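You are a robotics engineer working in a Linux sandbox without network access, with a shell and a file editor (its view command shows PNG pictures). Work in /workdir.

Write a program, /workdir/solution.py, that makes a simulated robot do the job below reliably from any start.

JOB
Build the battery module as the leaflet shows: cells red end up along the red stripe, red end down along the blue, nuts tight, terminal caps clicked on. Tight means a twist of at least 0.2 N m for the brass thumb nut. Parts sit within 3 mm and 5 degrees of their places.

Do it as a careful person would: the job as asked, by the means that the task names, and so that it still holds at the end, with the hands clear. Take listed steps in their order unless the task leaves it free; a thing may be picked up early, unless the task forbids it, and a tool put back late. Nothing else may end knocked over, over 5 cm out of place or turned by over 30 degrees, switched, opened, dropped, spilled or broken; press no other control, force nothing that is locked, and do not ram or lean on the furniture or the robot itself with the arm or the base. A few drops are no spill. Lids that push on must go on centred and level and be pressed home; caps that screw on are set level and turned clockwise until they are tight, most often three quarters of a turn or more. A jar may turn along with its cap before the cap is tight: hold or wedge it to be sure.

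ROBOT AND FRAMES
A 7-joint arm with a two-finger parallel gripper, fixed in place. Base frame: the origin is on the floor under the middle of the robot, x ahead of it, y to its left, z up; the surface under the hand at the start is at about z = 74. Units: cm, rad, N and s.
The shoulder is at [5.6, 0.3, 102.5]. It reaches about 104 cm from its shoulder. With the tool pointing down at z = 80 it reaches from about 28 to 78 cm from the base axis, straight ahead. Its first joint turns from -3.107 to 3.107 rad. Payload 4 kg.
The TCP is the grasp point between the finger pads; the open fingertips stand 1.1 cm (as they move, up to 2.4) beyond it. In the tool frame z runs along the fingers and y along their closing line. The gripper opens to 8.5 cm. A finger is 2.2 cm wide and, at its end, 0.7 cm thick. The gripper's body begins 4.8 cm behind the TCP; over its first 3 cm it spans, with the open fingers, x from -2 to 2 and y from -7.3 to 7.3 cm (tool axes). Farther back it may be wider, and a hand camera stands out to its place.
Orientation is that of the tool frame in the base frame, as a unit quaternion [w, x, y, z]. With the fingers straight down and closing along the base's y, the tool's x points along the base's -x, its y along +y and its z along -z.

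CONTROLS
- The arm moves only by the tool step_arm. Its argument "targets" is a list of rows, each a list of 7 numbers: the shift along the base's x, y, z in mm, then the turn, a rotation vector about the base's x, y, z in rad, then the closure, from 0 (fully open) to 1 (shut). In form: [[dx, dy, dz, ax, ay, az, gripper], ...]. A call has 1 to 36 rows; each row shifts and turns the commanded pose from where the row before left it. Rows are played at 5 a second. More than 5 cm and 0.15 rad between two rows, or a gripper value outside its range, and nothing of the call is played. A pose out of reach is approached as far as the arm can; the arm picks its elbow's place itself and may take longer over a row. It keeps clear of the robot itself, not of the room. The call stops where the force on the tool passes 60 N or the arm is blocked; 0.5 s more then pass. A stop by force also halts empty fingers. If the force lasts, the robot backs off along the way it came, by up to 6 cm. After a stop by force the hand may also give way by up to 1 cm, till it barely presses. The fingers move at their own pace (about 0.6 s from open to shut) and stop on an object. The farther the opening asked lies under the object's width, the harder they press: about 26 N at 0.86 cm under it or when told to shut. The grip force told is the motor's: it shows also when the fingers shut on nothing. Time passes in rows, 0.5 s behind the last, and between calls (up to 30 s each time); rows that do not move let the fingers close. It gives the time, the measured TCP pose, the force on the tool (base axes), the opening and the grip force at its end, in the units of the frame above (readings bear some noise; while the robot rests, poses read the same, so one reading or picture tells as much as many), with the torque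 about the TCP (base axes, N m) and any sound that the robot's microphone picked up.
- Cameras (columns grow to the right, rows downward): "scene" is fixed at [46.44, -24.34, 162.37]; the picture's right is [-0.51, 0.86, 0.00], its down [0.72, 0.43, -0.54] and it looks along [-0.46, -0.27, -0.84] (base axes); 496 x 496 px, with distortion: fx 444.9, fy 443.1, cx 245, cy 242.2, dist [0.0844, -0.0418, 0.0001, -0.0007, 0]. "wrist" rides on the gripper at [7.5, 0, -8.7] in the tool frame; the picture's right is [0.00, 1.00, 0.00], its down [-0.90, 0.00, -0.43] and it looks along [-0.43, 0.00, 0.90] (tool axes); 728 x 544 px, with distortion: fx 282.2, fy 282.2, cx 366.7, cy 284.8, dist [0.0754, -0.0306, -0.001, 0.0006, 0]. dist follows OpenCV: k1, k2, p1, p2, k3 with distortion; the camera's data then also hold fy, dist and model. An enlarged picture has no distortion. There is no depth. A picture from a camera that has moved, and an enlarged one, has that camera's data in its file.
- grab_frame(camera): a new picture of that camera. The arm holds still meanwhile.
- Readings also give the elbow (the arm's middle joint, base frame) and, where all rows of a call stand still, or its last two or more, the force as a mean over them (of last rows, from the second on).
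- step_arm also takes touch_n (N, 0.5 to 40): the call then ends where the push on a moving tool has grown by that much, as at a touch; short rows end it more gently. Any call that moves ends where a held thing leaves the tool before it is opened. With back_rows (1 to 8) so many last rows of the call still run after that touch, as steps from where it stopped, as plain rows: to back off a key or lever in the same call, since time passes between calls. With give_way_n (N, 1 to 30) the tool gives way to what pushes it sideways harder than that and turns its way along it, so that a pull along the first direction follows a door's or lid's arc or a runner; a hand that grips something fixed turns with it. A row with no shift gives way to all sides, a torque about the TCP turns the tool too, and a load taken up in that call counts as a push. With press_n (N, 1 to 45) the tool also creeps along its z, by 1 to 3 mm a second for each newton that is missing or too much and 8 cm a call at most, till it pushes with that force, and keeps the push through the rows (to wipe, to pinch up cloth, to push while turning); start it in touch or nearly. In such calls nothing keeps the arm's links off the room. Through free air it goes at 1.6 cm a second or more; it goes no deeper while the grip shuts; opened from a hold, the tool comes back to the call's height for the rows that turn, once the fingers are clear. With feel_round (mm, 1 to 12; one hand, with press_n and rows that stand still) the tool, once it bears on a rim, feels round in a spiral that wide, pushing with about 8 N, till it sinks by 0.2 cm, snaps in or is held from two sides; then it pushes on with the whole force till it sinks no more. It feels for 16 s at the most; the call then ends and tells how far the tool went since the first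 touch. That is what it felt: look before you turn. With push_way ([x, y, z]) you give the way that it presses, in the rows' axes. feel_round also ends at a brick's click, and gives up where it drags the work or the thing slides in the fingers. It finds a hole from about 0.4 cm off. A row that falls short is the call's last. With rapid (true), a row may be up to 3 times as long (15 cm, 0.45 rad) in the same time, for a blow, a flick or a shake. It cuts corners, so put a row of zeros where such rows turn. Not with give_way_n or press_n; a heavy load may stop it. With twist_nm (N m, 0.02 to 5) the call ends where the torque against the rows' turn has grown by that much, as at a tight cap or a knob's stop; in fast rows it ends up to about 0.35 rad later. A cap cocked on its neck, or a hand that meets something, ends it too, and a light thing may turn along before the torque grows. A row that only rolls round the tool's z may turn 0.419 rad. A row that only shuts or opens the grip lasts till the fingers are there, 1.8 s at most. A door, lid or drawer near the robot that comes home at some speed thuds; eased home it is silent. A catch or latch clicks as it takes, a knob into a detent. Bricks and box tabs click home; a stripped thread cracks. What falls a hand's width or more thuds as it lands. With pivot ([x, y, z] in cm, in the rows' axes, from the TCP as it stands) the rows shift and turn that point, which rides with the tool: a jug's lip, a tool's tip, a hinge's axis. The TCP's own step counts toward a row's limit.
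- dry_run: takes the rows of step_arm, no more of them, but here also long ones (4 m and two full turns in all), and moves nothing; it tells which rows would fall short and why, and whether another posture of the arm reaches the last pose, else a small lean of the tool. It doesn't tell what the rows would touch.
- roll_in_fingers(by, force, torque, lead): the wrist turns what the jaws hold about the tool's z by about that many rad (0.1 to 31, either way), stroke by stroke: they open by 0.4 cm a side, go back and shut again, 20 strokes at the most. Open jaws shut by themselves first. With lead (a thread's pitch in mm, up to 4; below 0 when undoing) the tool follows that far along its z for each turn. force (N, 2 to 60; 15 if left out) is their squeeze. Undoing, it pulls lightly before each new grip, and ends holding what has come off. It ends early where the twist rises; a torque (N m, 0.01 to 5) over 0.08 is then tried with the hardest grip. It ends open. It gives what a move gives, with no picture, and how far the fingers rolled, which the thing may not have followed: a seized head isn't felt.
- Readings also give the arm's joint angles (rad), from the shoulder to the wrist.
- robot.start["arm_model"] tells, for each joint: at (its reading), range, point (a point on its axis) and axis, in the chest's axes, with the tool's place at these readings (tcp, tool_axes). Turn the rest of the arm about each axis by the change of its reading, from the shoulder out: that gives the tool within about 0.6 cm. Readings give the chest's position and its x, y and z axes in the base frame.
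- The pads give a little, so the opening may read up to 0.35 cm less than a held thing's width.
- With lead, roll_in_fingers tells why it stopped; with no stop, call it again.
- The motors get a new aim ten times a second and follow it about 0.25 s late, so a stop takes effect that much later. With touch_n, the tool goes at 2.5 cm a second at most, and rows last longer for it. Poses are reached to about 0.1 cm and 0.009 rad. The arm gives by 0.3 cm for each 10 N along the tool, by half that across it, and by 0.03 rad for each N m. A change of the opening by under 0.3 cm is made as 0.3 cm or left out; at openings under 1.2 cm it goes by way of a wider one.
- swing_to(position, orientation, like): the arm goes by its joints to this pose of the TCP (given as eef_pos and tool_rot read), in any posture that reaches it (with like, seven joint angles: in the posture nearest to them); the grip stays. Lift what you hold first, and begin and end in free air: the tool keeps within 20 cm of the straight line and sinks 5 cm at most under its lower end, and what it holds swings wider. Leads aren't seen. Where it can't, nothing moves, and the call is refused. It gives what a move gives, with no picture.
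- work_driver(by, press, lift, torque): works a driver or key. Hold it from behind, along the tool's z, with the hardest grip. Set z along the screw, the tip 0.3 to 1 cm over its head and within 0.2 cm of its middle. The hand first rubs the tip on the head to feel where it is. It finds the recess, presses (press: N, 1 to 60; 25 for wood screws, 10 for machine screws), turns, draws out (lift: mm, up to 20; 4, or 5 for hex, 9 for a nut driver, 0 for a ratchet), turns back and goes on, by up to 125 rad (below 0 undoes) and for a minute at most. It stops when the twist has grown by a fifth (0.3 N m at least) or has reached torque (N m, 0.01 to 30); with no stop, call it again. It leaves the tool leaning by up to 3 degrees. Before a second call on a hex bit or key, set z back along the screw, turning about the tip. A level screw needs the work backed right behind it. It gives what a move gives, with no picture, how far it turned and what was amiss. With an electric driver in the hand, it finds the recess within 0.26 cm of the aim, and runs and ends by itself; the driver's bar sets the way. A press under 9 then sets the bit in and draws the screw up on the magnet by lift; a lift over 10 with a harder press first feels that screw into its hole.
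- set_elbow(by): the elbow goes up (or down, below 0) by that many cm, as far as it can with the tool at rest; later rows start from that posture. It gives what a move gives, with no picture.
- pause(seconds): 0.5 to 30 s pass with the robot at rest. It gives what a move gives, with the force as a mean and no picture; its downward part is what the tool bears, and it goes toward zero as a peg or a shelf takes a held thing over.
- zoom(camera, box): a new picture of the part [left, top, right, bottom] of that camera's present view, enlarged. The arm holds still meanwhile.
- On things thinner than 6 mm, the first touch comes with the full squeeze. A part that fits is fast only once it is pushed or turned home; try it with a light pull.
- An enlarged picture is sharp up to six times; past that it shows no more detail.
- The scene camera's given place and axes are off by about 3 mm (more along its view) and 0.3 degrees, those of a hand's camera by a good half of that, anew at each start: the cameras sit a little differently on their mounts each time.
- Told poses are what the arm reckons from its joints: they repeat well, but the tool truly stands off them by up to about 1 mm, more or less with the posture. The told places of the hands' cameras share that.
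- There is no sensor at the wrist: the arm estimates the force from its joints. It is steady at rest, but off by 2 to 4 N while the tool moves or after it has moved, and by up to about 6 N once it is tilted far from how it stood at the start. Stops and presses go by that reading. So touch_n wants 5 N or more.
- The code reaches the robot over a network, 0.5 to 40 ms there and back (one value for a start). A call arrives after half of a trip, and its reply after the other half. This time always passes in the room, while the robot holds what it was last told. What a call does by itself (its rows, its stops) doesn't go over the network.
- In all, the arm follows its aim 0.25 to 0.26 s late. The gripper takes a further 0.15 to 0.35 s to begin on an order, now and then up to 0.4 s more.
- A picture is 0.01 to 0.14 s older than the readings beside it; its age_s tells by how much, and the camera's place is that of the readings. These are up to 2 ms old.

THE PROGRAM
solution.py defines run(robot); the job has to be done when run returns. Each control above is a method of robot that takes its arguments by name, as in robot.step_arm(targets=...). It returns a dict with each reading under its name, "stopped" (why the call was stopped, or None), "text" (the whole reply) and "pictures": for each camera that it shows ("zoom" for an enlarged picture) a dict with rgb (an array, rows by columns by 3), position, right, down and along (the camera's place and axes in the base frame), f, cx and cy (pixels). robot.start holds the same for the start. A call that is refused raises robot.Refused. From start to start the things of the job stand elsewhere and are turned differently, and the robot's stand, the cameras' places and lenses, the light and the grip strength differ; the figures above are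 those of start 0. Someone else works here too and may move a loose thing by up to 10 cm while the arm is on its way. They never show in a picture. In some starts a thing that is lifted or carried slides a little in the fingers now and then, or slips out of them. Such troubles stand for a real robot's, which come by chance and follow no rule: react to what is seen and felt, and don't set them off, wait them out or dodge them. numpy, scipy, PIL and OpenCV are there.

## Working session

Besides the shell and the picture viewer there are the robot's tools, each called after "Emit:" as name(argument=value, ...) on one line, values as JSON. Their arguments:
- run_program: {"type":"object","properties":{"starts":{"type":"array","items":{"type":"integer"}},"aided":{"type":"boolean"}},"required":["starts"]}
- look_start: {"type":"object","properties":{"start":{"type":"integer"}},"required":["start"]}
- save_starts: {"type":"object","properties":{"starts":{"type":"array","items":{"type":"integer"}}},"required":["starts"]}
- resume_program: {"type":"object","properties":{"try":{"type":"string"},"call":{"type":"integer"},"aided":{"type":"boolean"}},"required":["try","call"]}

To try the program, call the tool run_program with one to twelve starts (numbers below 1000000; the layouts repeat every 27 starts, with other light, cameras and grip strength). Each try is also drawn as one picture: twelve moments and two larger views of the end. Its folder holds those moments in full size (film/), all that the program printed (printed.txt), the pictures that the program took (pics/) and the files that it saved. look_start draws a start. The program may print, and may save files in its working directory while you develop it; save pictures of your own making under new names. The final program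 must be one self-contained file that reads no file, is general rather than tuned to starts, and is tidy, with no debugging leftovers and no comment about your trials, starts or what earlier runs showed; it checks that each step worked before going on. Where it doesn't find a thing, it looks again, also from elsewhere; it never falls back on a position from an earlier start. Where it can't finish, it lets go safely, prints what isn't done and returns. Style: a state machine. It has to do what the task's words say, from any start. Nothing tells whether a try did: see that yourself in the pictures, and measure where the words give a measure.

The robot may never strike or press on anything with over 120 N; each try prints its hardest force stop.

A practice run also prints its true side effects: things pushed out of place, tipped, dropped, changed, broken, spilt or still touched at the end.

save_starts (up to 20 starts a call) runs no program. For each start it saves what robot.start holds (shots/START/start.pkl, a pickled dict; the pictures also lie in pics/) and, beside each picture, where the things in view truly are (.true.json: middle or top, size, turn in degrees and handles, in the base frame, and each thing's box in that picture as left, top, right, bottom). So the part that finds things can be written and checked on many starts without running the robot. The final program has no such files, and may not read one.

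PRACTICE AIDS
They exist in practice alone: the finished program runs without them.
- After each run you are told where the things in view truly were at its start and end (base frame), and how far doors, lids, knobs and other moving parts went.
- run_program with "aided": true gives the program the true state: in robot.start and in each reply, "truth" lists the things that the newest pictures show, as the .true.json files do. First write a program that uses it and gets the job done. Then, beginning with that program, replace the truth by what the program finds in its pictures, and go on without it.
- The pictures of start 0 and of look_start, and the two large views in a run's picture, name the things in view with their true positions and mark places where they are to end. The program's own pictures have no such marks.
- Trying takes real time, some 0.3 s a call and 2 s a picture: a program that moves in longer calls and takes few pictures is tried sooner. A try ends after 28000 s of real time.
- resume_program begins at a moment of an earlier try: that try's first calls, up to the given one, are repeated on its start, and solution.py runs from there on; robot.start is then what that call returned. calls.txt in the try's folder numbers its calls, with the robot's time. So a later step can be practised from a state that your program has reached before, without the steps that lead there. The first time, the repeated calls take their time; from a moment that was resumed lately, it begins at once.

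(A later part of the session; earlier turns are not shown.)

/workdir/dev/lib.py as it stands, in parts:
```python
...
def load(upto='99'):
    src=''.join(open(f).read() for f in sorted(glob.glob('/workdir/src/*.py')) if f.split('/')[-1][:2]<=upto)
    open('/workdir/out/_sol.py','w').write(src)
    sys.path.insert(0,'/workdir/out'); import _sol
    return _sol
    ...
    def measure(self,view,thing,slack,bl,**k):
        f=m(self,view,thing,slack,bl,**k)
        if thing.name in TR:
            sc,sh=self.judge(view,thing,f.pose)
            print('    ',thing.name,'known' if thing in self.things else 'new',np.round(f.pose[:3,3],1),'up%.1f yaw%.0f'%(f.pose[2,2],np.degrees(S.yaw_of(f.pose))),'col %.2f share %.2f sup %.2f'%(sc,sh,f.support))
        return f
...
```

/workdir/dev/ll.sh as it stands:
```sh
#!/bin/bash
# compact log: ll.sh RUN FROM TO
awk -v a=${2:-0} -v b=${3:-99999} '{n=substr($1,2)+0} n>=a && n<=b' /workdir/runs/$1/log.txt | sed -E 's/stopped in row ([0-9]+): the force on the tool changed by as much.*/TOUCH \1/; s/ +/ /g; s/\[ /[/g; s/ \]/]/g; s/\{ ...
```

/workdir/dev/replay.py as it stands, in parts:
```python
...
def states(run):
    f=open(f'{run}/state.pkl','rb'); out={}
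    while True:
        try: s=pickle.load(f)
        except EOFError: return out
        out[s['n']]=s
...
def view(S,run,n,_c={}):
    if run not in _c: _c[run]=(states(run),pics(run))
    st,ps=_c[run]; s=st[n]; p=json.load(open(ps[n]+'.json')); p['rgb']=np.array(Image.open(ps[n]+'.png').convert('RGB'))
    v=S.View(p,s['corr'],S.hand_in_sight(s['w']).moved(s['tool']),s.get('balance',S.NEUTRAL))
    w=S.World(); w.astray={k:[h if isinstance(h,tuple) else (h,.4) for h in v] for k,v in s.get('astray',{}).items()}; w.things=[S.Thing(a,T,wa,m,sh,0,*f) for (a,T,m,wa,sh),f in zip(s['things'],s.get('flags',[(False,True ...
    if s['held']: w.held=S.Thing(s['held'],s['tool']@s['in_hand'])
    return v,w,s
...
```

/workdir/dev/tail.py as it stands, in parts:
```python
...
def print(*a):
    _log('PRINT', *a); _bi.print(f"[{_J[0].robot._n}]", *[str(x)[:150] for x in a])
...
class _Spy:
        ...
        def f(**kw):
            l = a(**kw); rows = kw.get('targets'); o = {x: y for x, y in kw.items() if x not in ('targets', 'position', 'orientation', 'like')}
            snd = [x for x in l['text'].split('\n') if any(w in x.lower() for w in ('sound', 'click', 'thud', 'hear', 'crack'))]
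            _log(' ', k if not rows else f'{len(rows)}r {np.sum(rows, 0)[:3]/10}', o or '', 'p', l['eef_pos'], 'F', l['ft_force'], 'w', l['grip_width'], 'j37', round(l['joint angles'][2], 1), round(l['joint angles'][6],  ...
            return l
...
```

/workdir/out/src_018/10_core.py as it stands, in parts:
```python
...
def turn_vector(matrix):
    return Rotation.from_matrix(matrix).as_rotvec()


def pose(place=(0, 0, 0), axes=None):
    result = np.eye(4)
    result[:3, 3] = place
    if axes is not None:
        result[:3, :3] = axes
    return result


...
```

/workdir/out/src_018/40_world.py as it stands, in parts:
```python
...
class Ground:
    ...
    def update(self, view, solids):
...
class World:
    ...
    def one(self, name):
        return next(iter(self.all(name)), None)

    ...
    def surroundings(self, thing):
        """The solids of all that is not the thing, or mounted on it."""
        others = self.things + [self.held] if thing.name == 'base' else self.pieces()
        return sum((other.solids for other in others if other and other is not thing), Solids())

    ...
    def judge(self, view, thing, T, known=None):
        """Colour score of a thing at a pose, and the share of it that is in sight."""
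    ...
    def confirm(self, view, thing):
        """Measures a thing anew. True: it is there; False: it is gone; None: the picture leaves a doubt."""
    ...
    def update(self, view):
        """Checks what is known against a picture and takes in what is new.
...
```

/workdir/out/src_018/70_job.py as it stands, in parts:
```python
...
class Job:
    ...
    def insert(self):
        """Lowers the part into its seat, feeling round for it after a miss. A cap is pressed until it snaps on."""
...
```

```bash
cd /workdir && cat > dev/t_base.py <<'E'
"""t_base.py RUN n: why does the base estimate move"""
import sys; sys.path.insert(0,'/workdir/dev')
from lib import *; import replay as R
S=load(); run='/workdir/runs/'+sys.argv[1]
for n in map(int,sys.argv[2:]):
  for rep in range(3):
    v,w,s=R.view(S,run,n); b=w.one('base'); T0=b.pose.copy()
    sc=w.judge(v,b,b.pose); f=w.measure(v,b,0.35,w.surroundings(b)); sc2=w.judge(v,b,f.pose)
    print(n,'score',np.round(sc,2),'fit',f.pose[:3,3].round(2),'sup %.2f sh %.2f'%(f.support,f.share),'fitted',np.round(sc2,2),'old',T0[:3,3].round(2),'merit %.2f'%b.merit, 'confirm',w.confirm(v,b))
    v,w,s=R.view(S,run,n); w.update(v); b2=w.one('base'); print('   after',b2 and (b2.pose[:3,3].round(2),b2.merit))
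E
python dev/t_base.py 019_start55 258; cat src/20_shapes.py
```

```text
258 score [0.49 0.37] fit [62.69 -4.16 74.  ] sup 0.84 sh 0.99 fitted [0.58 0.44] old [63.35 -3.75 74.  ] merit 2.16 confirm None
   after (array([63.35, -3.75, 74.  ]), np.float64(2.1528741277028134))
258 score [0.49 0.37] fit [62.69 -4.16 74.  ] sup 0.84 sh 0.99 fitted [0.58 0.44] old [63.35 -3.75 74.  ] merit 2.16 confirm None
   after (array([63.35, -3.75, 74.  ]), np.float64(2.1528741277028134))
258 score [0.49 0.37] fit [62.69 -4.16 74.  ] sup 0.84 sh 0.99 fitted [0.58 0.44] old [63.35 -3.75 74.  ] merit 2.16 confirm None
   after (array([63.35, -3.75, 74.  ]), np.float64(2.1528741277028134))


# ---------------------------------------------------------------- the parts

SOCKETS = [(x, y) for y in (1.8, -1.8) for x in (-3.9, -1.3, 1.3, 3.9)]
TRAY_HOLES = [(x, y) for y in (2.4, -2.4) for x in (-5.4, -1.8, 1.8, 5.4)]
CELL_LENGTH, CELL_RADIUS = 6.5, 0.9
POST_X, POST_TOP = 7.6, 10.0
RED_END_DOWN = at(z=CELL_LENGTH) @ about_x(np.pi)


def sphere_directions(count):
    index = np.arange(count) + 0.5
    z, angle = 1 - 2 * index / count, index * np.pi * (3 - np.sqrt(5))
    return np.c_[np.sqrt(1 - z * z) * np.cos(angle), np.sqrt(1 - z * z) * np.sin(angle), z]


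DIRECTIONS = sphere_directions(400)


def circle(x, y, z, radius, count):
    angles = (np.arange(count) + 0.5) * 2 * np.pi / count
    return np.c_[x + radius * np.cos(angles), y + radius * np.sin(angles), np.full(count, z)]


def lattice(xs, ys, zs):
    return np.stack(np.meshgrid(xs, ys, zs), -1).reshape(-1, 3).astype(float)


def border(length, width, z, pitch, corner=0.0):
    """Points along the sides of a rectangle, and the sides' directions."""
    xs, ys = (np.linspace(corner - size / 2, size / 2 - corner, max(3, int(size / pitch)))
              for size in (length, width))
    long_sides, ends = lattice(xs, (-width / 2, width / 2), z), lattice((-length / 2, length / 2), ys, z)
    ways = [(1, 0, 0)] * len(long_sides) + [(0, 1, 0)] * len(ends)
    return np.vstack([long_sides, ends]), np.array(ways, float)


class Shape:
    """What a part looks like: solids, edges, round walls and patches of colour."""

    def __init__(self):
        self.solids = Solids()
        self.edges = np.zeros((0, 7))        # point, direction, weight
        self.walls = []                      # pose, radius and length of each cylinder
        self.patches = []                    # colour, points, whether they lie beside the part

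    def add_edges(self, points, ways, weight):
        self.edges = np.vstack([self.edges, np.c_[points, ways, np.full(len(points), weight)]])

    def ring(self, x, y, z, radius, weight=1.0):
        points = circle(x, y, z, radius, 16 if radius < 0.5 else 28)
        self.add_edges(points, np.cross(UP, unit(points - (x, y, z))), weight)

    def outline(self, length, width, z, corner, y=0.0, weight=1.0):
        points, ways = border(length, width, z, 0.4, corner)
        self.add_edges(points + (0, y, 0), ways, weight)

    def slab(self, length, width, bottom, top, corner):
        self.solids += Solids.box((-length / 2, -width / 2, bottom), (length / 2, width / 2, top))
        self.outline(length, width, top, corner)
        self.outline(length, width, bottom, corner, weight=0.4)

    def rod(self, x, y, bottom, top, radius, top_radius=None):
        chamfer = 0.0 if top_radius is None else radius - top_radius
        self.solids += Solids.box((x - radius, y - radius, bottom), (x + radius, y + radius, top - chamfer), True)
        self.walls.append((at(x, y, bottom), radius, top - chamfer - bottom))
        self.ring(x, y, top, radius - chamfer)
        self.ring(x, y, bottom, radius, 0.4)

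    def paint(self, colour, *points):
        self.patches.append((colour, np.vstack(points), False))

    def surround(self, *points, colour='ground'):
        self.patches.append((colour, np.vstack(points), True))

    def include(self, other, T):
        """Adds another part's solids and edges."""
        self.solids += other.solids.moved(T)
        self.edges = np.vstack([self.edges, np.c_[carry(T, other.edges[:, :3]),
                                                  other.edges[:, 3:6] @ T[:3, :3].T, other.edges[:, 6]]])
        self.walls += [(T @ place, radius, length) for place, radius, length in other.walls]

    def edges_from(self, eye):
        """The fixed edges and the outlines of the round walls, as seen from eye."""
        edges = [self.edges]
        for T, radius, length in self.walls:
            x, y, _ = carry(inverse(T), eye)
            if np.hypot(x, y) > 1.3 * radius:
                heights = np.linspace(0.12, 0.88, max(3, int(length / 0.22))) * length
                for side in (1, -1):
                    angle = np.arctan2(y, x) + side * np.arccos(radius / np.hypot(x, y))
                    points = carry(T, lattice(radius * np.cos(angle), radius * np.sin(angle), heights))
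                    edges.append(np.c_[points, np.tile([*T[:3, 2], 1.0], (len(points), 1))])
        return np.vstack(edges)

    def skin(self):
        return self.solids.skin(0.6)

    def spots(self):
        return np.vstack([points for _, points, _ in self.patches])

    def sight(self):
        """For each of DIRECTIONS, which spots show their colour."""
        columns = []
        for _, points, beside in self.patches:
            starts, rays = np.tile(points, (len(DIRECTIONS), 1)), np.repeat(DIRECTIONS * 60, len(points), 0)
            if beside:
                hidden = self.solids.crossed(starts - rays, starts + rays, 0.2)
            else:
                hidden = self.solids.crossed(starts + rays / 120, starts + rays, 0.15)
            columns.append(~hidden.reshape(len(DIRECTIONS), -1))
        return np.hstack(columns)


def away_from(points, holes, radius):
    return points[np.all(np.linalg.norm(points[:, None, :2] - np.array(holes), axis=2) > radius, axis=1)]


def spread(half, count):
    return np.linspace(-half, half, count)


def base_shape():
    shape = Shape()
    shape.slab(19.6, 10.0, 0, 1.2, 1.0)
    shape.slab(11.6, 6.2, 1.2, 3.6, 0.6)
    for x, y in SOCKETS:
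        shape.ring(x, y, 3.47, 0.93, 0.6)
    for side in (1, -1):
        shape.outline(11.6, 1.4, 1.2, 0.15, y=4.0 * side)
        shape.rod(2.6 * side, 0, 3.6, 4.5, 0.29, 0.2)
        shape.rod(POST_X * side, 0, 1.2, 7.0, 0.6)
        shape.rod(POST_X * side, 0, 7.0, POST_TOP, 0.3, 0.2)
    shape.paint('dark', lattice(spread(5.3, 7), (-2.6, -1.0, 1.0, 2.6), 3.6), lattice((-5.3, 5.3), (-3.1, 3.1), 1.9))
    shape.paint('metal', lattice((-9.1, -6.6, 6.6, 9.1), (-4.3, -2.2, 2.2, 4.3), 1.2))
    stripe = lattice((-5.2, -4.4, -3.6, 3.6, 4.4, 5.2), (3.75, 4.3), 1.2)
    shape.paint('blue', stripe)
    shape.paint('red', stripe * (1, -1, 1))
    shape.surround(border(21.0, 11.4, (0.1, 1.2), 2.5)[0])
    return shape


def cooler_shape():
    shape = Shape()
    shape.slab(10.4, 1.3, 0, 2.6, 0.3)
    shape.solids += Solids.box((-5.0, -0.8, 0.1), (5.0, 0.8, 2.5))
    for side in (1, -1):
        shape.ring(2.6 * side, 0, 2.6, 0.42, 2.0)
        shape.ring(2.6 * side, 0, 2.48, 0.3, 0.5)
        for z in (0.1, 2.5):
            points = lattice(spread(4.7, 24), 0.8 * side, z)
            shape.add_edges(points, np.tile((1.0, 0, 0), (len(points), 1)), 0.5)
    shape.paint('metal', lattice((-4.8, -3.8, -1.4, 0, 1.4, 3.8, 4.8), (-0.3, 0.3), (0, 2.6)))
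    shape.paint('metal or blue', lattice(spread(4.4, 6), (-0.8, 0.8), (0.7, 1.9)))
    shape.surround(border(11.4, 2.6, (0.1, 2.6), 1.3)[0])
    return shape


def cell_shape():
    shape = Shape()
    shape.rod(0, 0, 0, CELL_LENGTH, CELL_RADIUS)
    shape.edges[:, 6] = 1.0
    shape.ring(0, 0, CELL_LENGTH, 0.66)
    shape.ring(0, 0, CELL_LENGTH, 0.405, 0.5)
    shape.ring(0, 0, 0, 0.736)
    shape.paint('green', *(circle(0, 0, z, CELL_RADIUS, 8) for z in (0.5, 1.4, 2.6, 3.8)))
    shape.paint('not red', circle(0, 0, 0, 0.8, 8))
    shape.paint('red', circle(0, 0, 6.0, CELL_RADIUS, 10), circle(0, 0, CELL_LENGTH, 0.78, 10))
    shape.paint('not cell', circle(0, 0, 0, 0.35, 6), circle(0, 0, CELL_LENGTH, 0.3, 6))
    shape.surround(*(circle(0, 0, z, 1.35, 10) for z in (0, 3.25, CELL_LENGTH)), colour='not cell')
    return shape


def frame_shape():
    shape = Shape()
    shape.slab(17.6, 6.0, 0, 0.9, 0.7)
    shape.rod(0, 0, 0.9, 3.2, 0.85, 0.75)
    for x, y in SOCKETS:
        shape.ring(x, y, 0.9, 0.95)
    for side in (1, -1):
        shape.ring(POST_X * side, 0, 0.9, 0.32, 2.0)
    top = lattice(spread(8.2, 12), (-2.5, -0.4, 0.4, 2.5), 0.9)
    shape.paint('orange', away_from(away_from(top, SOCKETS, 1.25), [(-POST_X, 0), (POST_X, 0)], 0.65))
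    shape.surround(border(18.8, 7.2, (0, 0.9), 2.0)[0])
    return shape


def bar_shape():
    shape = Shape()
    shape.slab(11.6, 1.55, 0, 0.3, 0.4)
    shape.rod(2.6, 0, 0.3, 1.6, 0.6, 0.52)
    shape.rod(2.6, 0, 1.6, 2.6, 0.3, 0.2)
    for side in (1, -1):
        shape.ring(5.2 * side, 0, 0.3, 0.235, 2.0)
    shape.paint('bar', away_from(lattice(spread(5.4, 12), (-0.45, 0.45), 0.3), [(2.6, 0)], 0.8))
    shape.surround(border(12.5, 2.45, 0.15, 1.0)[0])
    return shape


def clamp_shape():
    shape = Shape()
    shape.slab(17.6, 5.4, 0, 0.8, 0.7)
    shape.ring(0, 0, 0.8, 0.955)
    for side in (1, -1):
        shape.ring(2.6 * side, -1.8 * side, 0.8, 0.645)
        shape.ring(POST_X * side, 0, 0.8, 0.31, 2.0)
    holes = [(0, 0), (2.6, -1.8), (-2.6, 1.8), (POST_X, 0), (-POST_X, 0)]
    shape.paint('yellow', away_from(lattice(spread(8.2, 10), (-2.2, 0, 2.2), 0.8), holes, 1.2))
    shape.surround(border(18.8, 6.6, (0, 0.8), 2.0)[0])
    return shape


def nut_shape():
    shape = Shape()
    shape.rod(0, 0, 0.48, 1.4, 1.275, 1.205)
    shape.solids += Solids.box((-0.9, -0.9, 0), (0.9, 0.9, 1.4), True)
    shape.ring(0, 0, 1.315, 1.275, 0.4)
    shape.ring(0, 0, 1.4, 0.347, 2.0)
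    shape.paint('yellow', *(circle(0, 0, z, r, 10) for z, r in ((1.4, 0.9), (0.9, 1.29), (0, 0.6))))
    shape.surround(circle(0, 0, 0.2, 1.75, 14), circle(0, 0, 1.4, 1.75, 14))
    return shape


def cap_shape(colour):
    shape = Shape()
    shape.rod(0, 0, 0, 1.5, 0.75, 0.6)
    shape.solids += Solids.box((-0.6, -0.6, 1.35), (0.6, 0.6, 1.5), True)
    shape.ring(0, 0, 1.35, 0.75, 0.7)
    shape.ring(0, 0, 0, 0.33, 1.5)
    shape.paint(colour, circle(0, 0, 1.5, 0.4, 8), circle(0, 0, 0.5, 0.75, 10), circle(0, 0, 1.0, 0.75, 10),
                circle(0, 0, 0, 0.55, 8))
    shape.surround(circle(0, 0, 0, 1.2, 12), circle(0, 0, 1.4, 1.2, 12))
    return shape


def tray_shape():
    shape = Shape()
    shape.slab(14.8, 8.8, 0, 2.4, 0.6)
    for x, y in TRAY_HOLES:
        shape.ring(x, y, 2.4, 0.97, 0.5)
    top = lattice((-6.9, -3.6, 0, 3.6, 6.9), (-3.9, -1.3, 0, 1.3, 3.9), 2.4)
    shape.paint('metal or cell', top)
    shape.paint('metal', top)
    shape.surround(border(16.0, 10.0, (0, 2.4), 2.0)[0], colour='ground or cell')
    return shape


def rack_shape():
    shape = Shape()
    shape.solids += Solids.box((-6.2, -0.6, 0), (6.2, 0.6, 0.8))
    for side in (1, -1):
        rail = Shape()
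        rail.slab(0.95, 16.8, 0, 1.2, 0.2)
        shape.include(rail, at(6.2 * side))
    shape.paint('blue', lattice((-6.2, 6.2), spread(7.8, 11), 1.2))
    shape.paint('blue', lattice(spread(4.8, 7), 0, 0.8))
    shape.surround(lattice((-7.5, -4.9, 4.9, 7.5), (-7.5, -5, -2.5, 2.5, 5, 7.5), 0.6),
                   lattice((-6.2, 6.2), (-9.2, 9.2), 0.6), lattice((-3, 0, 3), (-1.5, 1.5), 0.4), colour='table')
    return shape


def leaflet_shape():
    """The stand with the leaflet. Its origin is the middle of the front foot; it leans toward +y."""
    face = Shape()
    face.solids += Solids.box((-21.2, 0, -0.4), (21.2, 29.7, 0))
    face.outline(42.4, 29.7, 0, 0.5, y=14.85)
    lean = about_x(1.1)
    shape = Shape()
    shape.include(face, lean)
    shape.solids += Solids.box((-21.2, 6.0, 0), (21.2, 19.0, 11.0))
    shape.paint('not table', carry(lean, lattice(spread(20.0, 11), (0.9, 5.0, 12.0), 0)))
    shape.paint('paper', carry(lean, lattice(spread(20.0, 14), (0.6, 2.0), 0)))
    shape.surround(lattice(spread(20.0, 14), -1.0, 0))
    shape.surround(lattice((-22.6, 22.6), (0, 0.7, 1.5), 0))
    return shape


@dataclass(frozen=True)
class Kind:
    shape: Shape
    count: int
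    seed: tuple             # colour by which it is sought, and the heights at which that shows
    rests: tuple            # the poses in which it can stand or lie on the table
    span: float             # turn about the vertical after which it looks the same
    radius: float

    @property
    def pitch(self):
        """Spacing of the places at which it is sought."""
        return float(np.clip(0.1 * self.radius, 0.4, 1.2))

    @property
    def middle(self):
        return self.shape.solids.poses[0, :3, 3]

    def centred(self, place, axes):
        """The pose with these axes that has the part's middle at a place."""
        return pose(place - axes @ self.middle, axes)


def on_side(radius):
    return at(z=radius) @ about_y(np.pi / 2)


UPRIGHT = np.eye(4)
KINDS = {
    'leaflet': Kind(leaflet_shape(), 1, ('paper', (0.0,)), (UPRIGHT,), 2 * np.pi, 22.0),
    'base': Kind(base_shape(), 1, ('dark', (3.6,)), (UPRIGHT,), 2 * np.pi, 11.0),
    'frame': Kind(frame_shape(), 1, ('orange', (1.5,)), (at(z=0.6),), np.pi, 9.3),
    'clamp': Kind(clamp_shape(), 1, ('yellow', (2.0,)), (at(z=1.2),), np.pi, 9.2),
    'tray': Kind(tray_shape(), 1, ('metal or cell', (2.4,)), (UPRIGHT,), np.pi, 8.6),
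    'cell': Kind(cell_shape(), 8, ('cell', (0.9, 3.5, 6.5)), (UPRIGHT, RED_END_DOWN, on_side(0.9)), 0.0, 0.9),
    'cooler': Kind(cooler_shape(), 1, ('metal', (2.6,)), (UPRIGHT,), np.pi, 5.3),
    'bar': Kind(bar_shape(), 2, ('bar', (0.3,)), (UPRIGHT,), np.pi, 5.9),
    'nut': Kind(nut_shape(), 2, ('yellow', (1.4,)), (UPRIGHT,), 0.0, 1.3),
    'red cap': Kind(cap_shape('red'), 1, ('red', (1.3,)), (UPRIGHT,), 0.0, 0.75),
    'black cap': Kind(cap_shape('dark'), 1, ('dark', (1.3,)), (UPRIGHT,), 0.0, 0.75),
    'rack': Kind(rack_shape(), 1, ('blue', (0.8,)), (UPRIGHT,), np.pi, 10.5),
}

# The colour by which a part is sought when it has gone astray, then the patches that look like it.
HUES = {
    'cooler': ('metal or blue', 'metal', 'blue', 'bar'),
    'cell': ('green',),
    'frame': ('orange', 'bar'),
    'bar': ('bar', 'metal', 'orange'),
    'clamp': ('yellow',),
    'nut': ('brass',),
    'red cap': ('red',),
    'black cap': ('dark',),
}
```

```bash
cd /workdir && python - <<'E'
import sys; sys.path.insert(0,'/workdir/dev')
from lib import *; import replay as R
import glob
for run in sorted(glob.glob('runs/019_start*')):
    st=R.states(run); last=None; out=[]
    for n,s in st.items():
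        b=[t for t in s['things'] if t[0]=='base']
        if not b: out.append(f'{n}:none'); continue
        p=b[0][1][:3,3]
        if last is not None and np.linalg.norm(p-last)>0.3: out.append(f'{n}:{np.linalg.norm(p-last):.2f}(sh{b[0][4]:.0f})')
        last=p
    print(run,len(st),' '.join(out))
E
python dev/t_base.py 019_start55 251 | head -2; grep -h "module sup" runs/019_start*/log.txt | awk '{print $7}' | sort | uniq -c | awk '{printf "%s:%s ",$2,$1}'
```

```text
runs/019_start13 147 5:none 12:0.37(sh5) 48:9.47(sh0)
runs/019_start34 169 5:none 12:0.33(sh11)
runs/019_start54 115 5:none 17:1.77(sh0)
runs/019_start55 136 5:none 21:0.89(sh3) 28:0.89(sh7) 39:0.72(sh6) 47:0.49(sh9) 112:1.51(sh2) 128:0.37(sh4) 139:1.64(sh5) 162:0.47(sh10) 192:0.90(sh2) 198:1.02(sh7) 213:1.18(sh3) 220:1.30(sh5) 254:0.67(sh5) 277:0.72(sh6) 281:0.58(sh11) 282:0.31(sh9) 290:0.31(sh8) 293:0.61(sh8) 316:1.11(sh5) 335:1.23(sh5) 338:1.08(sh3) 351:0.53(sh6) 381:1.37(sh5) 387:1.23(sh4) 389:none
runs/019_start56 178 5:none 15:6.56(sh0) 23:0.64(sh0) 26:0.34(sh11)
runs/019_start57 110 5:none
runs/019_start58 117 5:none 14:0.35(sh11)
runs/019_start59 56 5:none
runs/019_start60 111 5:none 15:1.83(sh0)
runs/019_start62 138 5:none
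runs/019_start63 149 5:none 21:0.36(sh1)
runs/019_start64 134 5:none 17:6.41(sh0) 23:1.17(sh11) 31:0.82(sh0)
251 score [0.81 0.56] fit [63.35 -3.75 74.  ] sup 0.80 sh 0.64 fitted [0.87 0.59] old [62.9  -4.25 74.  ] merit 2.16 confirm True
   after (array([63.35, -3.75, 74.  ]), np.float64(2.162874127702813))
0.00:5 0.18:1 0.28:2 0.40:1 0.55:1 0.59:1 0.60:3 0.61:1 0.62:1 0.64:1 0.65:2 0.66:3 0.67:1 0.68:5 0.69:7 0.70:8 0.71:9 0.72:12 0.73:17 0.74:19 0.75:30 0.76:33 0.77:25 0.78:26 0.79:29 0.80:24 0.81:19 0.82:15 0.83:14 0.84:10 0.85:4 0.86:12 0.87:8 0.88:5 0.89:8 0.90:4 0.91:2 0.92:3 0.93:1 0.94:1 0.95:2 0.96:1 0.98:1 
```

View /workdir/runs/019_start55/v0251.jpg

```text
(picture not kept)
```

```bash
cd /workdir && python - <<'E'
import sys; sys.path.insert(0,'/workdir/dev')
from lib import *; import replay as R
S=load()
import glob
for run in sorted(glob.glob('runs/01[379]_start*')):
    try: st=R.states(run)
    except Exception as e: continue
    if not st: continue
    c=st[max(st)]['corr']; print(run, c[:3,3].round(3), np.degrees(S.turn_vector(c[:3,:3])).round(3))
E
W=200 dev/ll.sh 019_start55 0 22; cat src/50_arm.py
```

```text
runs/013_start1 [-0.051  0.028 -0.106] [ 0.018  0.063 -0.085]
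runs/013_start11 [ 0.006 -0.141 -0.117] [ 0.062  0.013 -0.099]
runs/013_start12 [ 0.118 -0.022 -0.125] [-0.11  -0.074 -0.128]
runs/013_start13 [0. 0. 0.] [0. 0. 0.]
runs/013_start27 [ 0.139 -0.017 -0.182] [ 0.015 -0.06   0.112]
runs/013_start29 [-0.016  0.022  0.513] [-0.108  0.321 -0.131]
runs/013_start30 [0.33  0.164 0.239] [ 0.016  0.137 -0.224]
runs/013_start34 [ 0.168 -0.097  0.231] [0.034 0.022 0.333]
runs/013_start4 [ 0.117  0.119 -0.045] [0.117 0.076 0.121]
runs/013_start5 [-0.029 -0.088  0.093] [-0.246  0.043 -0.064]
runs/013_start6 [ 0.135 -0.22   0.536] [ 0.177 -0.135 -0.045]
runs/013_start8 [0.027 0.135 0.482] [ 0.178  0.166 -0.057]
runs/017_start12 [ 0.143 -0.028 -0.129] [-0.089 -0.138 -0.003]
runs/017_start13 [0. 0. 0.] [0. 0. 0.]
runs/017_start29 [0.044 0.01  0.538] [-0.137  0.188  0.084]
runs/017_start34 [ 0.132 -0.095  0.228] [0.048 0.139 0.001]
runs/019_start13 [ 0.024 -0.046  0.133] [-0.12  -0.018  0.077]
runs/019_start34 [ 0.171 -0.084  0.227] [0.048 0.025 0.283]
runs/019_start54 [0.034 0.012 0.251] [0.19  0.135 0.041]
runs/019_start55 [ 0.396 -0.047  0.273] [-0.009 -1.186  2.614]
runs/019_start56 [-0.067  0.072  0.325] [ 0.224 -0.048 -0.037]
runs/019_start57 [-0.107  0.057 -0.336] [ 0.057  0.001 -0.02 ]
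runs/019_start58 [ 0.227  0.02  -0.077] [-0.056 -0.151  0.294]
runs/019_start59 [ 0.132 -0.068  0.092] [-0.069  0.095  0.006]
runs/019_start60 [ 0.046  0.097 -0.016] [-0.064 -0.015  0.315]
runs/019_start62 [-0.158 -0.05   0.123] [0.068 0.091 0.137]
runs/019_start63 [-0.004  0.025  0.041] [-0.016 -0.439  0.728]
runs/019_start64 [ 0.089 -0.101  0.088] [ 0.04  -0.058  0.006]
[1 0s] STATE survey cooling plate
[2 0s] 2r [0. 0. 0.] p [46.46, -28.12, 102.68] F [-0.2, 0.2, 0.0] w 8.53 j37 0.5 -2.3 
[3 1s] swing_to p [41.64, -25.78, 107.99] F [1.0, -1.2, -1.6] w 8.53 j37 0.1 0.0 
[4 8s] 1r [0. -0.022 0.01] p [41.63, -25.81, 107.98] F [1.1, -1.4, -1.5] w 8.53 j37 0.1 0.0 
[5 9s] update 5 2.4s gone [] new ['leaflet[87.7 3.7]', 'base[63. -4.1]', 'frame[44. -29.4]', 'clamp[75.1 -30.7]', 'tray[62.6 16.]', 'cell[64.2 10.3]', 'cell[59.9 14.7]', 'cell[64.7 14.]', 'cell[60.5 1
[6 9s] 10r [8.34 27.274 0.01] p [49.98, 1.55, 108.01] F [-0.3, -2.9, -1.7] w 8.53 j37 -0.2 0.0 
[7 14s] update 7 1.5s gone [] new ['cell[65.6 21.]', 'cell[46.7 -6.2]', 'cell[65.2 17.4]', 'cell[60.9 21.6]'] missing {}
[7 14s] STATE choose cooling plate
[7 14s] STATE calibrate cooling plate
[8 14s] 19r [12.981 -5.694 -18.505] p [62.92, -4.23, 89.48] F [-0.3, -0.6, -1.6] w 8.53 j37 0.1 -1.2 
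[9 20s] fit 9 base sup 0.83 sh 1.00 d [-0.047 -0.141 0.] r [0. 0. -0.] at [62.911 -4.326 74.]
[11 20s] 13r [-0.028 -0.118 0.01] p [62.95, -4.35, 89.5] F [1.2, -1.4, -1.9] w 8.53 j37 -0.2 -0.1 
[12 24s] fit 12 base sup 0.77 sh 1.00 d [-0.051 0.114 0.] r [0. 0. 0.001] at [62.861 -4.212 74.]
[14 24s] 14r [-0.07 0.126 0.] p [62.85, -4.2, 89.46] F [1.9, -0.4, -1.1] w 8.53 j37 -0.5 1.0 
[15 27s] fit 15 base sup 0.83 sh 1.00 d [-0.051 0.026 0.] r [-0. 0. 0.001] at [62.809 -4.186 74.]
[16 27s] fit 10 base sup 0.80 sh 1.00 d [0.104 -0.146 0.243] r [-0. -0. -0.002] at [62.913 -4.332 74.243]
[16 27s] fit 13 base sup 0.87 sh 1.00 d [0.083 -0.03 0.269] r [0.001 0. -0.001] at [62.892 -4.215 74.269]
[16 27s] fit 16 base sup 0.90 sh 1.00 d [0.025 0.018 0.248] r [0.001 0.002 -0.001] at [62.835 -4.168 74.248]
[16 27s] fit 10 base sup 0.80 sh 1.00 d [0.011 -0.016 -0.017] r [-0. 0.001 -0.] at [62.85 -4.275 73.983]
[16 27s] fit 13 base sup 0.87 sh 1.00 d [-0.011 0.003 0.005] r [0.001 0. -0.] at [62.828 -4.256 74.005]
[16 27s] fit 16 base sup 0.90 sh 1.00 d [0.012 0.01 -0.013] r [0.001 0.001 0.] at [62.852 -4.249 73.987]
[16 27s] STATE choose cooling plate
[16 27s] STATE choose_grip cooling plate
[16 27s] STATE approach cooling plate
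[17 27s] 7r [-13.877 11.939 -4.68] p [48.95, 7.66, 84.85] F [-0.3, -0.5, -1.6] w 8.53 j37 -0.5 0.7 
[18 30s] update 18 1.2s gone ['black cap[49.4 -16.]'] new ['black cap[48.2 -15.8]'] missing {}
[18 30s] STATE approach cooling plate
[18 30s] STATE take cooling plate
[18 30s] plan cooler mounts cost 1.09 w 1.6 open 3.0 z [-0. 0. -1.] way [0. 0. 1.] c [0. 0. 1.6]
[19 30s] 4r [-0.002 -0.04 -3.284] p [48.96, 7.68, 81.51] F [1.0, -0.7, 0.3] w 3.04 j37 -0.5 0.7 
[20 33s] 9r [0.001 -0.012 -4.484] T9 p [49.02, 7.64, 77.0] F [1.8, -0.9, -0.4] w 3.04 j37 -0.4 0.6 
[21 35s] fit 21 cooler sup 0.78 sh 1.00 d [0.023 -0.077 0.] r [-0. 0. -0.001] at [48.985 7.579 74.]
[22 35s] 2r [0. 0. 0.] p [49.02, 7.64, 77.04] F [2.0, -0.9, 0.1] w 1.64 j37 -0.4 0.6 
 File "solution.py", line 2820, in run
 try: j.run()
 ~~~~~^^
 File "solution.py", line 2115, in run
 state = state() if self.patience > 0 else self.give_up()
 ~~~~~^^
 File "solution.py", line 2801, in w
 return g(self)
 File "solution.py", line 2351, in choose_grip
 self.plan = self.best_plan()
 ~~~~~~~~~~~~~~^^
 File "solution.py", line 2324, in best_plan
 plans = list(itertools.islice(filter(None, plans), 1 if turning else 3))
 File "solution.py", line 2323, in <genexpr>
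 plans = (self.plan_for(thing) for thing in things if self.turning(thing) == turning)
 ~~~~~~~~~~~~~^^^^^^^
 File "solution.py", line 2314, in plan_for
 plan = planner.mount(thing, step) or planner.relocate(thing, upright_grips(thing), mounting)
 ~~~~~~~~~~~~~^^^^^^^^^^^^^
 File "solution.py", line 1829, in mount
 tool = base.pose @ seat @ inverse(grip.in_hand)
 ^^^^^^^^^
AttributeError: 'NoneType' object has no attribute 'pose'



# ---------------------------------------------------------------- the arm

UPPER_ARM, FOREARM, HAND_LENGTH = 42.07, 31.44, 30.95
STRETCH = 72.0              # farthest distance of the wrist from the shoulder that is used
SAFE_HEIGHT = 11.5          # above all the parts


class Setback(Exception):
    """A step has not gone as planned."""


def pointing_down(yaw, tilt=0.0, roll=0.0):
    """Tool axes with the camera's side toward yaw; tilt lifts that side, roll lifts one finger."""
    return (at(yaw=yaw) @ about_x(np.pi) @ about_y(tilt) @ about_x(roll))[:3, :3]


def polar(reach, bearing, z):
    return np.array([SHOULDER[0] + reach * np.cos(bearing), SHOULDER[1] + reach * np.sin(bearing), z])


def wrist_of(T):
    return T[:3, 3] - HAND_LENGTH * T[:3, 2]


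def strain(T, stretch=STRETCH):
    """How awkward a tool pose is for the arm with its elbow up; infinite where it can't be taken."""
    span = wrist_of(T) - SHOULDER
    length = np.linalg.norm(span)
    if not 24 < length <= stretch or np.hypot(span[0], span[1]) < 20:
        return np.inf
    left = unit(np.cross(UP, span))
    droop = np.arccos((length ** 2 + FOREARM ** 2 - UPPER_ARM ** 2) / (2 * length * FOREARM))
    forearm = turn(left * droop) @ span / length
    hinge = unit(np.cross(forearm, T[:3, 2]))
    bend = angle_between(forearm, T[:3, 2])
    twist = angle_between(-hinge, T[:3, 1])
    margins = np.array([bend - 0.2, 1.99 - bend, hinge @ left + 0.3, 2.75 - twist])
    if margins.min() < 0:
        return np.inf
    return 0.05 * twist ** 2 + 0.15 * max(0.0, length - 70) ** 2 + 20 * (np.maximum(0.2 - margins, 0) ** 2).sum()


def within_reach(T):
    """The pose, drawn toward the robot as far as needed."""
    span = wrist_of(T) - SHOULDER
    flat = np.hypot(span[0], span[1])
    excess = max(0.0, flat - np.sqrt(max((STRETCH - 0.02) ** 2 - span[2] ** 2, 400)))
    return shifted(T, -excess * span * (1, 1, 0) / flat)


def arm_coordinates(T):
    """Reach, bearing, height, lean (2) and yaw; the last three are relative to the bearing."""
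    bearing = bearing_of(T[:3, 3])
    axes = turn(-bearing * UP) @ T[:3, :3]
    lean = shortest_turn(-UP, axes[:, 2])
    return np.array([reach_of(T[:3, 3]), bearing, T[2, 3], lean[0], lean[1], yaw_of(turn(-lean) @ axes)])


def arm_pose(coordinates):
    reach, bearing, z, lean_x, lean_y, yaw = coordinates
    return pose(polar(reach, bearing, z), turn(bearing * UP) @ turn([lean_x, lean_y, 0]) @ pointing_down(yaw))


def sweep(start, end, pace=4.0):
    """Poses from start (left out) to end on an arc round the robot, easing in and out."""
    a, b = arm_coordinates(start), arm_coordinates(end)
    change = b - a
    length = np.linalg.norm(change[:3] * (1, max(a[0], b[0]), 1))
    angle = abs(change[1] + change[5]) + np.hypot(change[3], change[4]) + abs(change[1]) * np.hypot(a[3], a[4])
    count = int(np.ceil(1.3 * max(length / pace, angle / 0.135, 0.1)))
    share = np.arange(1, count + 1) / count
    share -= 0.3 * np.sin(2 * np.pi * share) / (2 * np.pi)
    return [within_reach(arm_pose(a + s * change)) for s in share[:-1]] + [end]


def line(start, end, pace=3.0):
    """Poses from start (left out) to end on a straight line."""
    count = int(np.ceil(max(distance(start[:3, 3], end[:3, 3]) / pace, lean_between(start, end) / 0.13, 0.1)))
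    return [blend(start, end, share) for share in np.arange(1, count + 1) / count]


class Arm:
    """The readings scatter a little, so moves are reckoned from the aim: the pose that the arm was sent to."""

    def __init__(self, robot):
        self.robot = robot
        self.reading = robot.start
        self.aim = self.pose
        self.closure = float(np.clip(1 - self.opening / FULL_OPENING, 0, 1))
        self.wound = False          # whether the wrist and the elbow may have left their usual posture

    @property
    def pose(self):
        w, x, y, z = self.reading['tool_rot']
        return pose(self.reading['eef_pos'], Rotation.from_quat([x, y, z, w]).as_matrix())

    @property
    def opening(self):
        return float(self.reading['grip_width'])

    @property
    def text(self):
        return self.reading['text'].lower()

    @property
    def snapped(self):
        return re.search(r'heard:.*(snap|click)', self.text) is not None

    def solids(self):
        return hand_in_sight(self.opening).moved(self.pose)

    def note(self, reading):
        """Takes in the reply to a move whose end the robot chose."""
        self.reading = reading
        self.aim = self.pose

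    def ask_opening(self, opening):
        """Sets the opening for the moves that follow."""
        self.closure = float(np.clip(1 - opening / FULL_OPENING, 0, 1))

    def play(self, poses, **options):
        """Moves through the poses. Returns why the arm stopped early, or None."""
        stations = [self.aim]
        for goal in poses:
            stations += line(stations[-1], goal, 4.8)
        for first in range(0, len(stations) - 1, 36):
            batch = stations[first:first + 37]
            rows = [[*map(float, 10 * (b[:3, 3] - a[:3, 3])), *map(float, turn_vector(b[:3, :3] @ a[:3, :3].T)), self.closure]
                    for a, b in zip(batch, batch[1:])]
            self.reading, self.aim = self.robot.step_arm(targets=rows, **options), batch[-1]
            if self.reading['stopped'] or options.keys() - {'touch_n'}:
                self.aim = self.pose
            if self.reading['stopped']:
                return self.reading['stopped']
        return None

    def follow(self, poses, tolerance=0.2):
        """Moves through free air, and takes out what the arm then stands off the last pose."""
        goal = poses[-1]
        for _ in range(4):
            stop = self.play(poses)
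            if stop:
                raise Setback(stop)
            self.aim = blend(self.aim, self.pose, 0.5 if distance(goal[:3, 3], self.pose[:3, 3]) < 0.25 else 1.0)
            miss, lean = distance(self.aim[:3, 3], goal[:3, 3]), lean_between(self.aim, goal)
            if miss < tolerance and lean < 0.003 + 0.03 * tolerance:
                return
            poses = [goal]
        if miss > 1.5 or lean > 0.15:
            self.wound = True
            raise Setback('the arm does not get there')

    def go(self, goal, tolerance=0.2, pace=3.0):
        """Moves through free air in a straight line."""
        self.follow(line(self.aim, goal, pace), tolerance)

    def feel(self, goal, force, pace=0.5, **options):
        """Moves in a line until the goal or a touch. Tells whether it touched."""
        stop = self.play(line(self.aim, goal, pace), touch_n=force, **options)
        if stop and 'force' not in stop:
            raise Setback(stop)
        return bool(stop)

    def feel_round(self, force):
        """Feels in a spiral for the hole under the held part, and presses it in."""
        self.play([self.aim], press_n=force, feel_round=3, push_way=[0, 0, -1])

    def grip(self, opening):
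        self.ask_opening(opening)
        self.play([self.aim] * 2)

    def roll(self, angle, force, **options):
        """Turns a nut down its thread, stroke by stroke. Returns how far the fingers rolled."""
        self.note(self.robot.roll_in_fingers(by=float(angle), force=force, lead=1.0, **options))
        self.ask_opening(self.opening)
        self.wound = True
        return float(re.search(r'fingers rolled: (\S+)', self.text).group(1))

    def unwind(self):
        """Turns the wrist toward the middle of its range and lifts the elbow. The TCP stays where it is."""
        twist = self.reading['joint angles'][6]
        self.play([self.aim @ at(yaw=share * (twist - np.clip(twist, -1.2, 1.2))) for share in (0.5, 1.0)])
        self.note(self.robot.set_elbow(by=30))
        self.wound = False

    def swing(self, goal):
        """Goes to a pose by the joints, into the posture with the elbow up."""
        x, y, z, w = map(float, Rotation.from_matrix(goal[:3, :3]).as_quat())
        self.note(self.robot.swing_to(position=goal[:3, 3].tolist(), orientation=[w, x, y, z],
                                      like=[bearing_of(goal[:3, 3]), 0.1, 0, 1.4, 0, 1.9, 0]))


class Eye:
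    """The camera on the wrist."""

    def __init__(self, robot, arm):
        self.robot, self.arm = robot, arm
        self.lens = robot.start['pictures']['wrist']
        self.mount = inverse(arm.pose) @ View(self.lens).told
        self.correction, self.balance = np.eye(4), NEUTRAL

    def wide(self):
        picture = self.robot.grab_frame(camera='wrist')['pictures']['wrist']
        view = View(picture, self.correction, self.arm.solids(), self.balance)
        self.balance = view.colours['balance']
        return view

    def close_up(self, points):
        """An enlarged picture of the points' surroundings."""
        lens, size = self.lens, np.array(self.lens['rgb'].shape[1::-1], float)
        local = carry(inverse(self.arm.pose @ self.mount @ self.correction), points)
        flat = local[:, :2] / np.maximum(local[:, 2:], 1.0)
        stretch = 1 + lens['dist'][0] * np.minimum((flat ** 2).sum(1, keepdims=True), 1.0)
        pixels = np.clip(lens['f'] * flat * stretch + (lens['cx'], lens['cy']), 0, size)
        low, high = pixels.min(0), pixels.max(0)
        half = size / 2 * np.clip(((high - low) / size).max() + 0.03, 0.36, 0.9)
        middle = np.clip((low + high) / 2, half, size - half)
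        box = [int(round(value)) for value in (*(middle - half), *(middle + half))]
        picture = self.robot.zoom(camera='wrist', box=box)['pictures']['zoom']
        return View(picture, self.correction, self.arm.solids(), self.balance)
```

```bash
cd /workdir && W=210 dev/ll.sh 019_start56 325 400 | grep -v "^\[[0-9 ]*s\] [0-9]*r " | head -90
```

```text
[325 569s] STATE bring nickel bus bar
[326 570s] INJECT drop bar at [23.76 -38.66 85.81] 5 12
[327 572s] PRINT Setback in bring: injected drop
[327 572s] STATE recover nickel bus bar
[330 574s] update 330 2.9s gone [] new ['bar[29.9 -43.8]'] missing {} bar[29.9 -43.8 75.4]A?z[0.1 -0.91 -0.39]m1.85
[330 574s] STATE choose nickel bus bar
[330 574s] STATE examine nickel bus bar
[332 578s] update 332 2.8s bar[29.7 -43.9 74.7]A?z[0.11 -0.99 0.]m1.91
[333 578s] pinpoint 333 6.6s bar ['[29.49 -43.92 74.83] askew True z[-0.11 0.99 -0.04] x[0.99 0.11 -0.] merit 1.97 sup 0.65']
[333 578s] STATE choose nickel bus bar
[333 578s] STATE choose_grip nickel bus bar
[333 578s] STATE approach nickel bus bar
[335 590s] update 335 0.5s bar[29.5 -43.9 74.8]Az[-0.11 0.99 -0.04]m1.97
[335 590s] STATE approach nickel bus bar
[335 590s] STATE take nickel bus bar
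[335 590s] plan bar to [22.4 -35.5 74.8] side [0. 1. 0.] cost 7.08 w 1.2 open 2.6 z [0. 0. -1.] way [0. 0. 1.] c [2.6 0. 1.]
[338 595s] fit 338 bar sup 0.57 sh 1.00 d [0.176 -0.004 0.377] r [-0.067 -0.051 0.009] at [29.24 -43.948 74.542]
[338 595s] fit 338 bar sup 0.56 sh 1.00 d [0.243 -0.006 0.002] r [0.009 0.005 -0.024] at [29.727 -44.035 74.743]
[338 595s] fit 338 bar sup 0.55 sh 1.00 d [-0.056 -0.021 -0.011] r [0.009 0.001 0.019] at [29.27 -44.103 74.789]
[338 595s] fit 338 bar sup 0.55 sh 1.00 d [0.166 0.01 -0.024] r [-0.001 -0.012 -0.007] at [29.548 -44.161 74.943]
[342 600s] PRINT Setback in take: the fingers closed to 0.21 cm, not on the part
[342 600s] STATE recover nickel bus bar
[345 603s] update 345 2.7s bar[29.7 -43.9 74.7]A?z[-0.09 1. 0.01]m1.96
[345 603s] STATE choose nickel bus bar
[345 603s] STATE examine nickel bus bar
[347 610s] update 347 2.9s bar[29.7 -43.9 74.7]A?z[-0.09 1. 0.01]m1.95
[348 610s] pinpoint 348 3.8s bar MIRAGE
[348 610s] STATE choose nickel bus bar
[350 623s] update 350 2.3s gone [] new [] missing {'bar': 1}
[350 623s] STATE choose nickel bus bar
[352 629s] update 352 2.6s gone [] new ['bar[41.5 -49.3]'] missing {} bar[41.5 -49.3 77.8]A?z[0. 0.01 1.]m1.60
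[352 629s] STATE choose nickel bus bar
[352 629s] STATE examine nickel bus bar
[354 636s] update 354 2.8s gone ['bar[41.5 -49.3]'] new ['bar[51.8 -50.9]'] missing {} bar[51.8 -50.9 75.4]A?z[-1. -0.09 -0.01]m1.71
[354 636s] STATE choose nickel bus bar
[354 636s] STATE examine nickel bus bar
[356 641s] update 356 2.8s bar[51.8 -50.9 75.4]A?z[-1. -0.09 -0.01]m1.70
[357 641s] pinpoint 357 3.4s bar MIRAGE
[357 641s] STATE choose nickel bus bar
[359 651s] update 359 2.6s gone [] new ['bar[1.1 -35.4]'] missing {} bar[1.1 -35.4 74.9]A?z[-0.64 0.66 0.39]m1.58
[359 651s] STATE choose nickel bus bar
[359 651s] STATE examine nickel bus bar
[361 658s] update 361 1.6s gone ['bar[1.1 -35.4]'] new [] missing {'bar': 1}
[361 658s] STATE choose nickel bus bar
[363 665s] update 363 2.7s gone [] new ['bar[85.7 5.]'] missing {} bar[85.7 5. 75.3]A?z[0.44 0.44 0.78]m1.85
[363 665s] STATE choose nickel bus bar
[363 665s] STATE examine nickel bus bar
[365 673s] update 365 1.7s gone ['bar[85.7 5.]'] new ['bar[72.9 19.6]'] missing {} bar[72.9 19.6 78.6]A?z[0.7 0.7 0.12]m1.62
[365 673s] STATE choose nickel bus bar
[365 673s] STATE examine nickel bus bar
[367 678s] update 367 1.5s bar[72.9 19.6 78.6]A?z[0.7 0.7 0.12]m1.61
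[368 678s] pinpoint 368 2.4s bar MIRAGE
[368 678s] STATE choose nickel bus bar
[370 689s] update 370 2.7s gone ['leaflet[64.3 -70.4]'] new ['leaflet[65.2 -69.8]'] missing {'bar': 1}
[370 689s] STATE choose nickel bus bar
[373 703s] update 373 3.2s gone ['leaflet[65.2 -69.8]'] new ['leaflet[64.1 -70.8]', 'bar[65.2 -60.1]'] missing {} bar[65.2 -60.1 74.2]?z[-0. -0. 1.]m1.70
[373 703s] STATE choose nickel bus bar
[373 703s] STATE examine nickel bus bar
[375 711s] update 375 1.9s bar[65.2 -60.1 74.2]?z[-0. -0. 1.]m1.69
[376 711s] pinpoint 376 0.2s bar MIRAGE
[376 711s] STATE choose nickel bus bar
[378 718s] update 378 2.2s gone [] new ['bar[97.5 -38.6]'] missing {} bar[97.5 -38.6 74.2]?z[0. 0. 1.]m1.82
[378 718s] STATE choose nickel bus bar
[378 718s] STATE examine nickel bus bar
[380 726s] update 380 2.1s gone ['bar[97.5 -38.6]'] new ['bar[100.4 -46.5]'] missing {} bar[100.4 -46.5 74.1]?z[-0. -0. 1.]m1.80
[380 726s] STATE choose nickel bus bar
[380 726s] STATE examine nickel bus bar
[382 730s] update 382 2.3s gone ['bar[100.4 -46.5]'] new ['bar[101.8 -40.4]'] missing {} bar[101.8 -40.4 74.1]?z[0. 0. 1.]m1.78
[382 730s] STATE choose nickel bus bar
[382 730s] STATE examine nickel bus bar
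[384 738s] update 384 1.9s gone ['bar[101.8 -40.4]'] new ['bar[105.4 -28.5]'] missing {} bar[105.4 -28.5 74.2]?z[0. 0. 1.]m2.04
[384 738s] STATE choose nickel bus bar
[384 738s] STATE examine nickel bus bar
[386 746s] update 386 2.1s bar[105.4 -28.5 74.2]?z[0. 0. 1.]m2.03
[387 746s] pinpoint 387 2.8s bar MIRAGE
[387 746s] STATE choose nickel bus bar
[389 759s] update 389 2.5s gone [] new ['bar[98.1 -39.6]'] missing {} bar[98.1 -39.6 74.2]?z[0. 0. 1.]m1.92
[389 759s] STATE choose nickel bus bar
[389 759s] STATE examine nickel bus bar
[391 769s] update 391 2.1s bar[98.7 -39.2 74.2]?z[0. 0. 1.]m1.91
[392 769s] pinpoint 392 3.9s bar MIRAGE
[392 769s] STATE choose nickel bus bar
[394 784s] update 394 2.5s gone [] new [] missing {'bar': 1}
[394 784s] STATE choose nickel bus bar
[396 787s] update 396 2.4s gone [] new ['bar[68.2 -47.2]'] missing {} bar[68.2 -47.2 76.1]A?z[-0.33 -0.01 -0.94]m1.47
[396 787s] STATE choose nickel bus bar
[396 787s] STATE examine nickel bus bar
[398 798s] update 398 1.9s bar[68.2 -47.2 76.1]A?z[-0.33 -0.01 -0.94]m1.46
[399 798s] pinpoint 399 3.8s bar MIRAGE
[399 798s] STATE choose nickel bus bar
```

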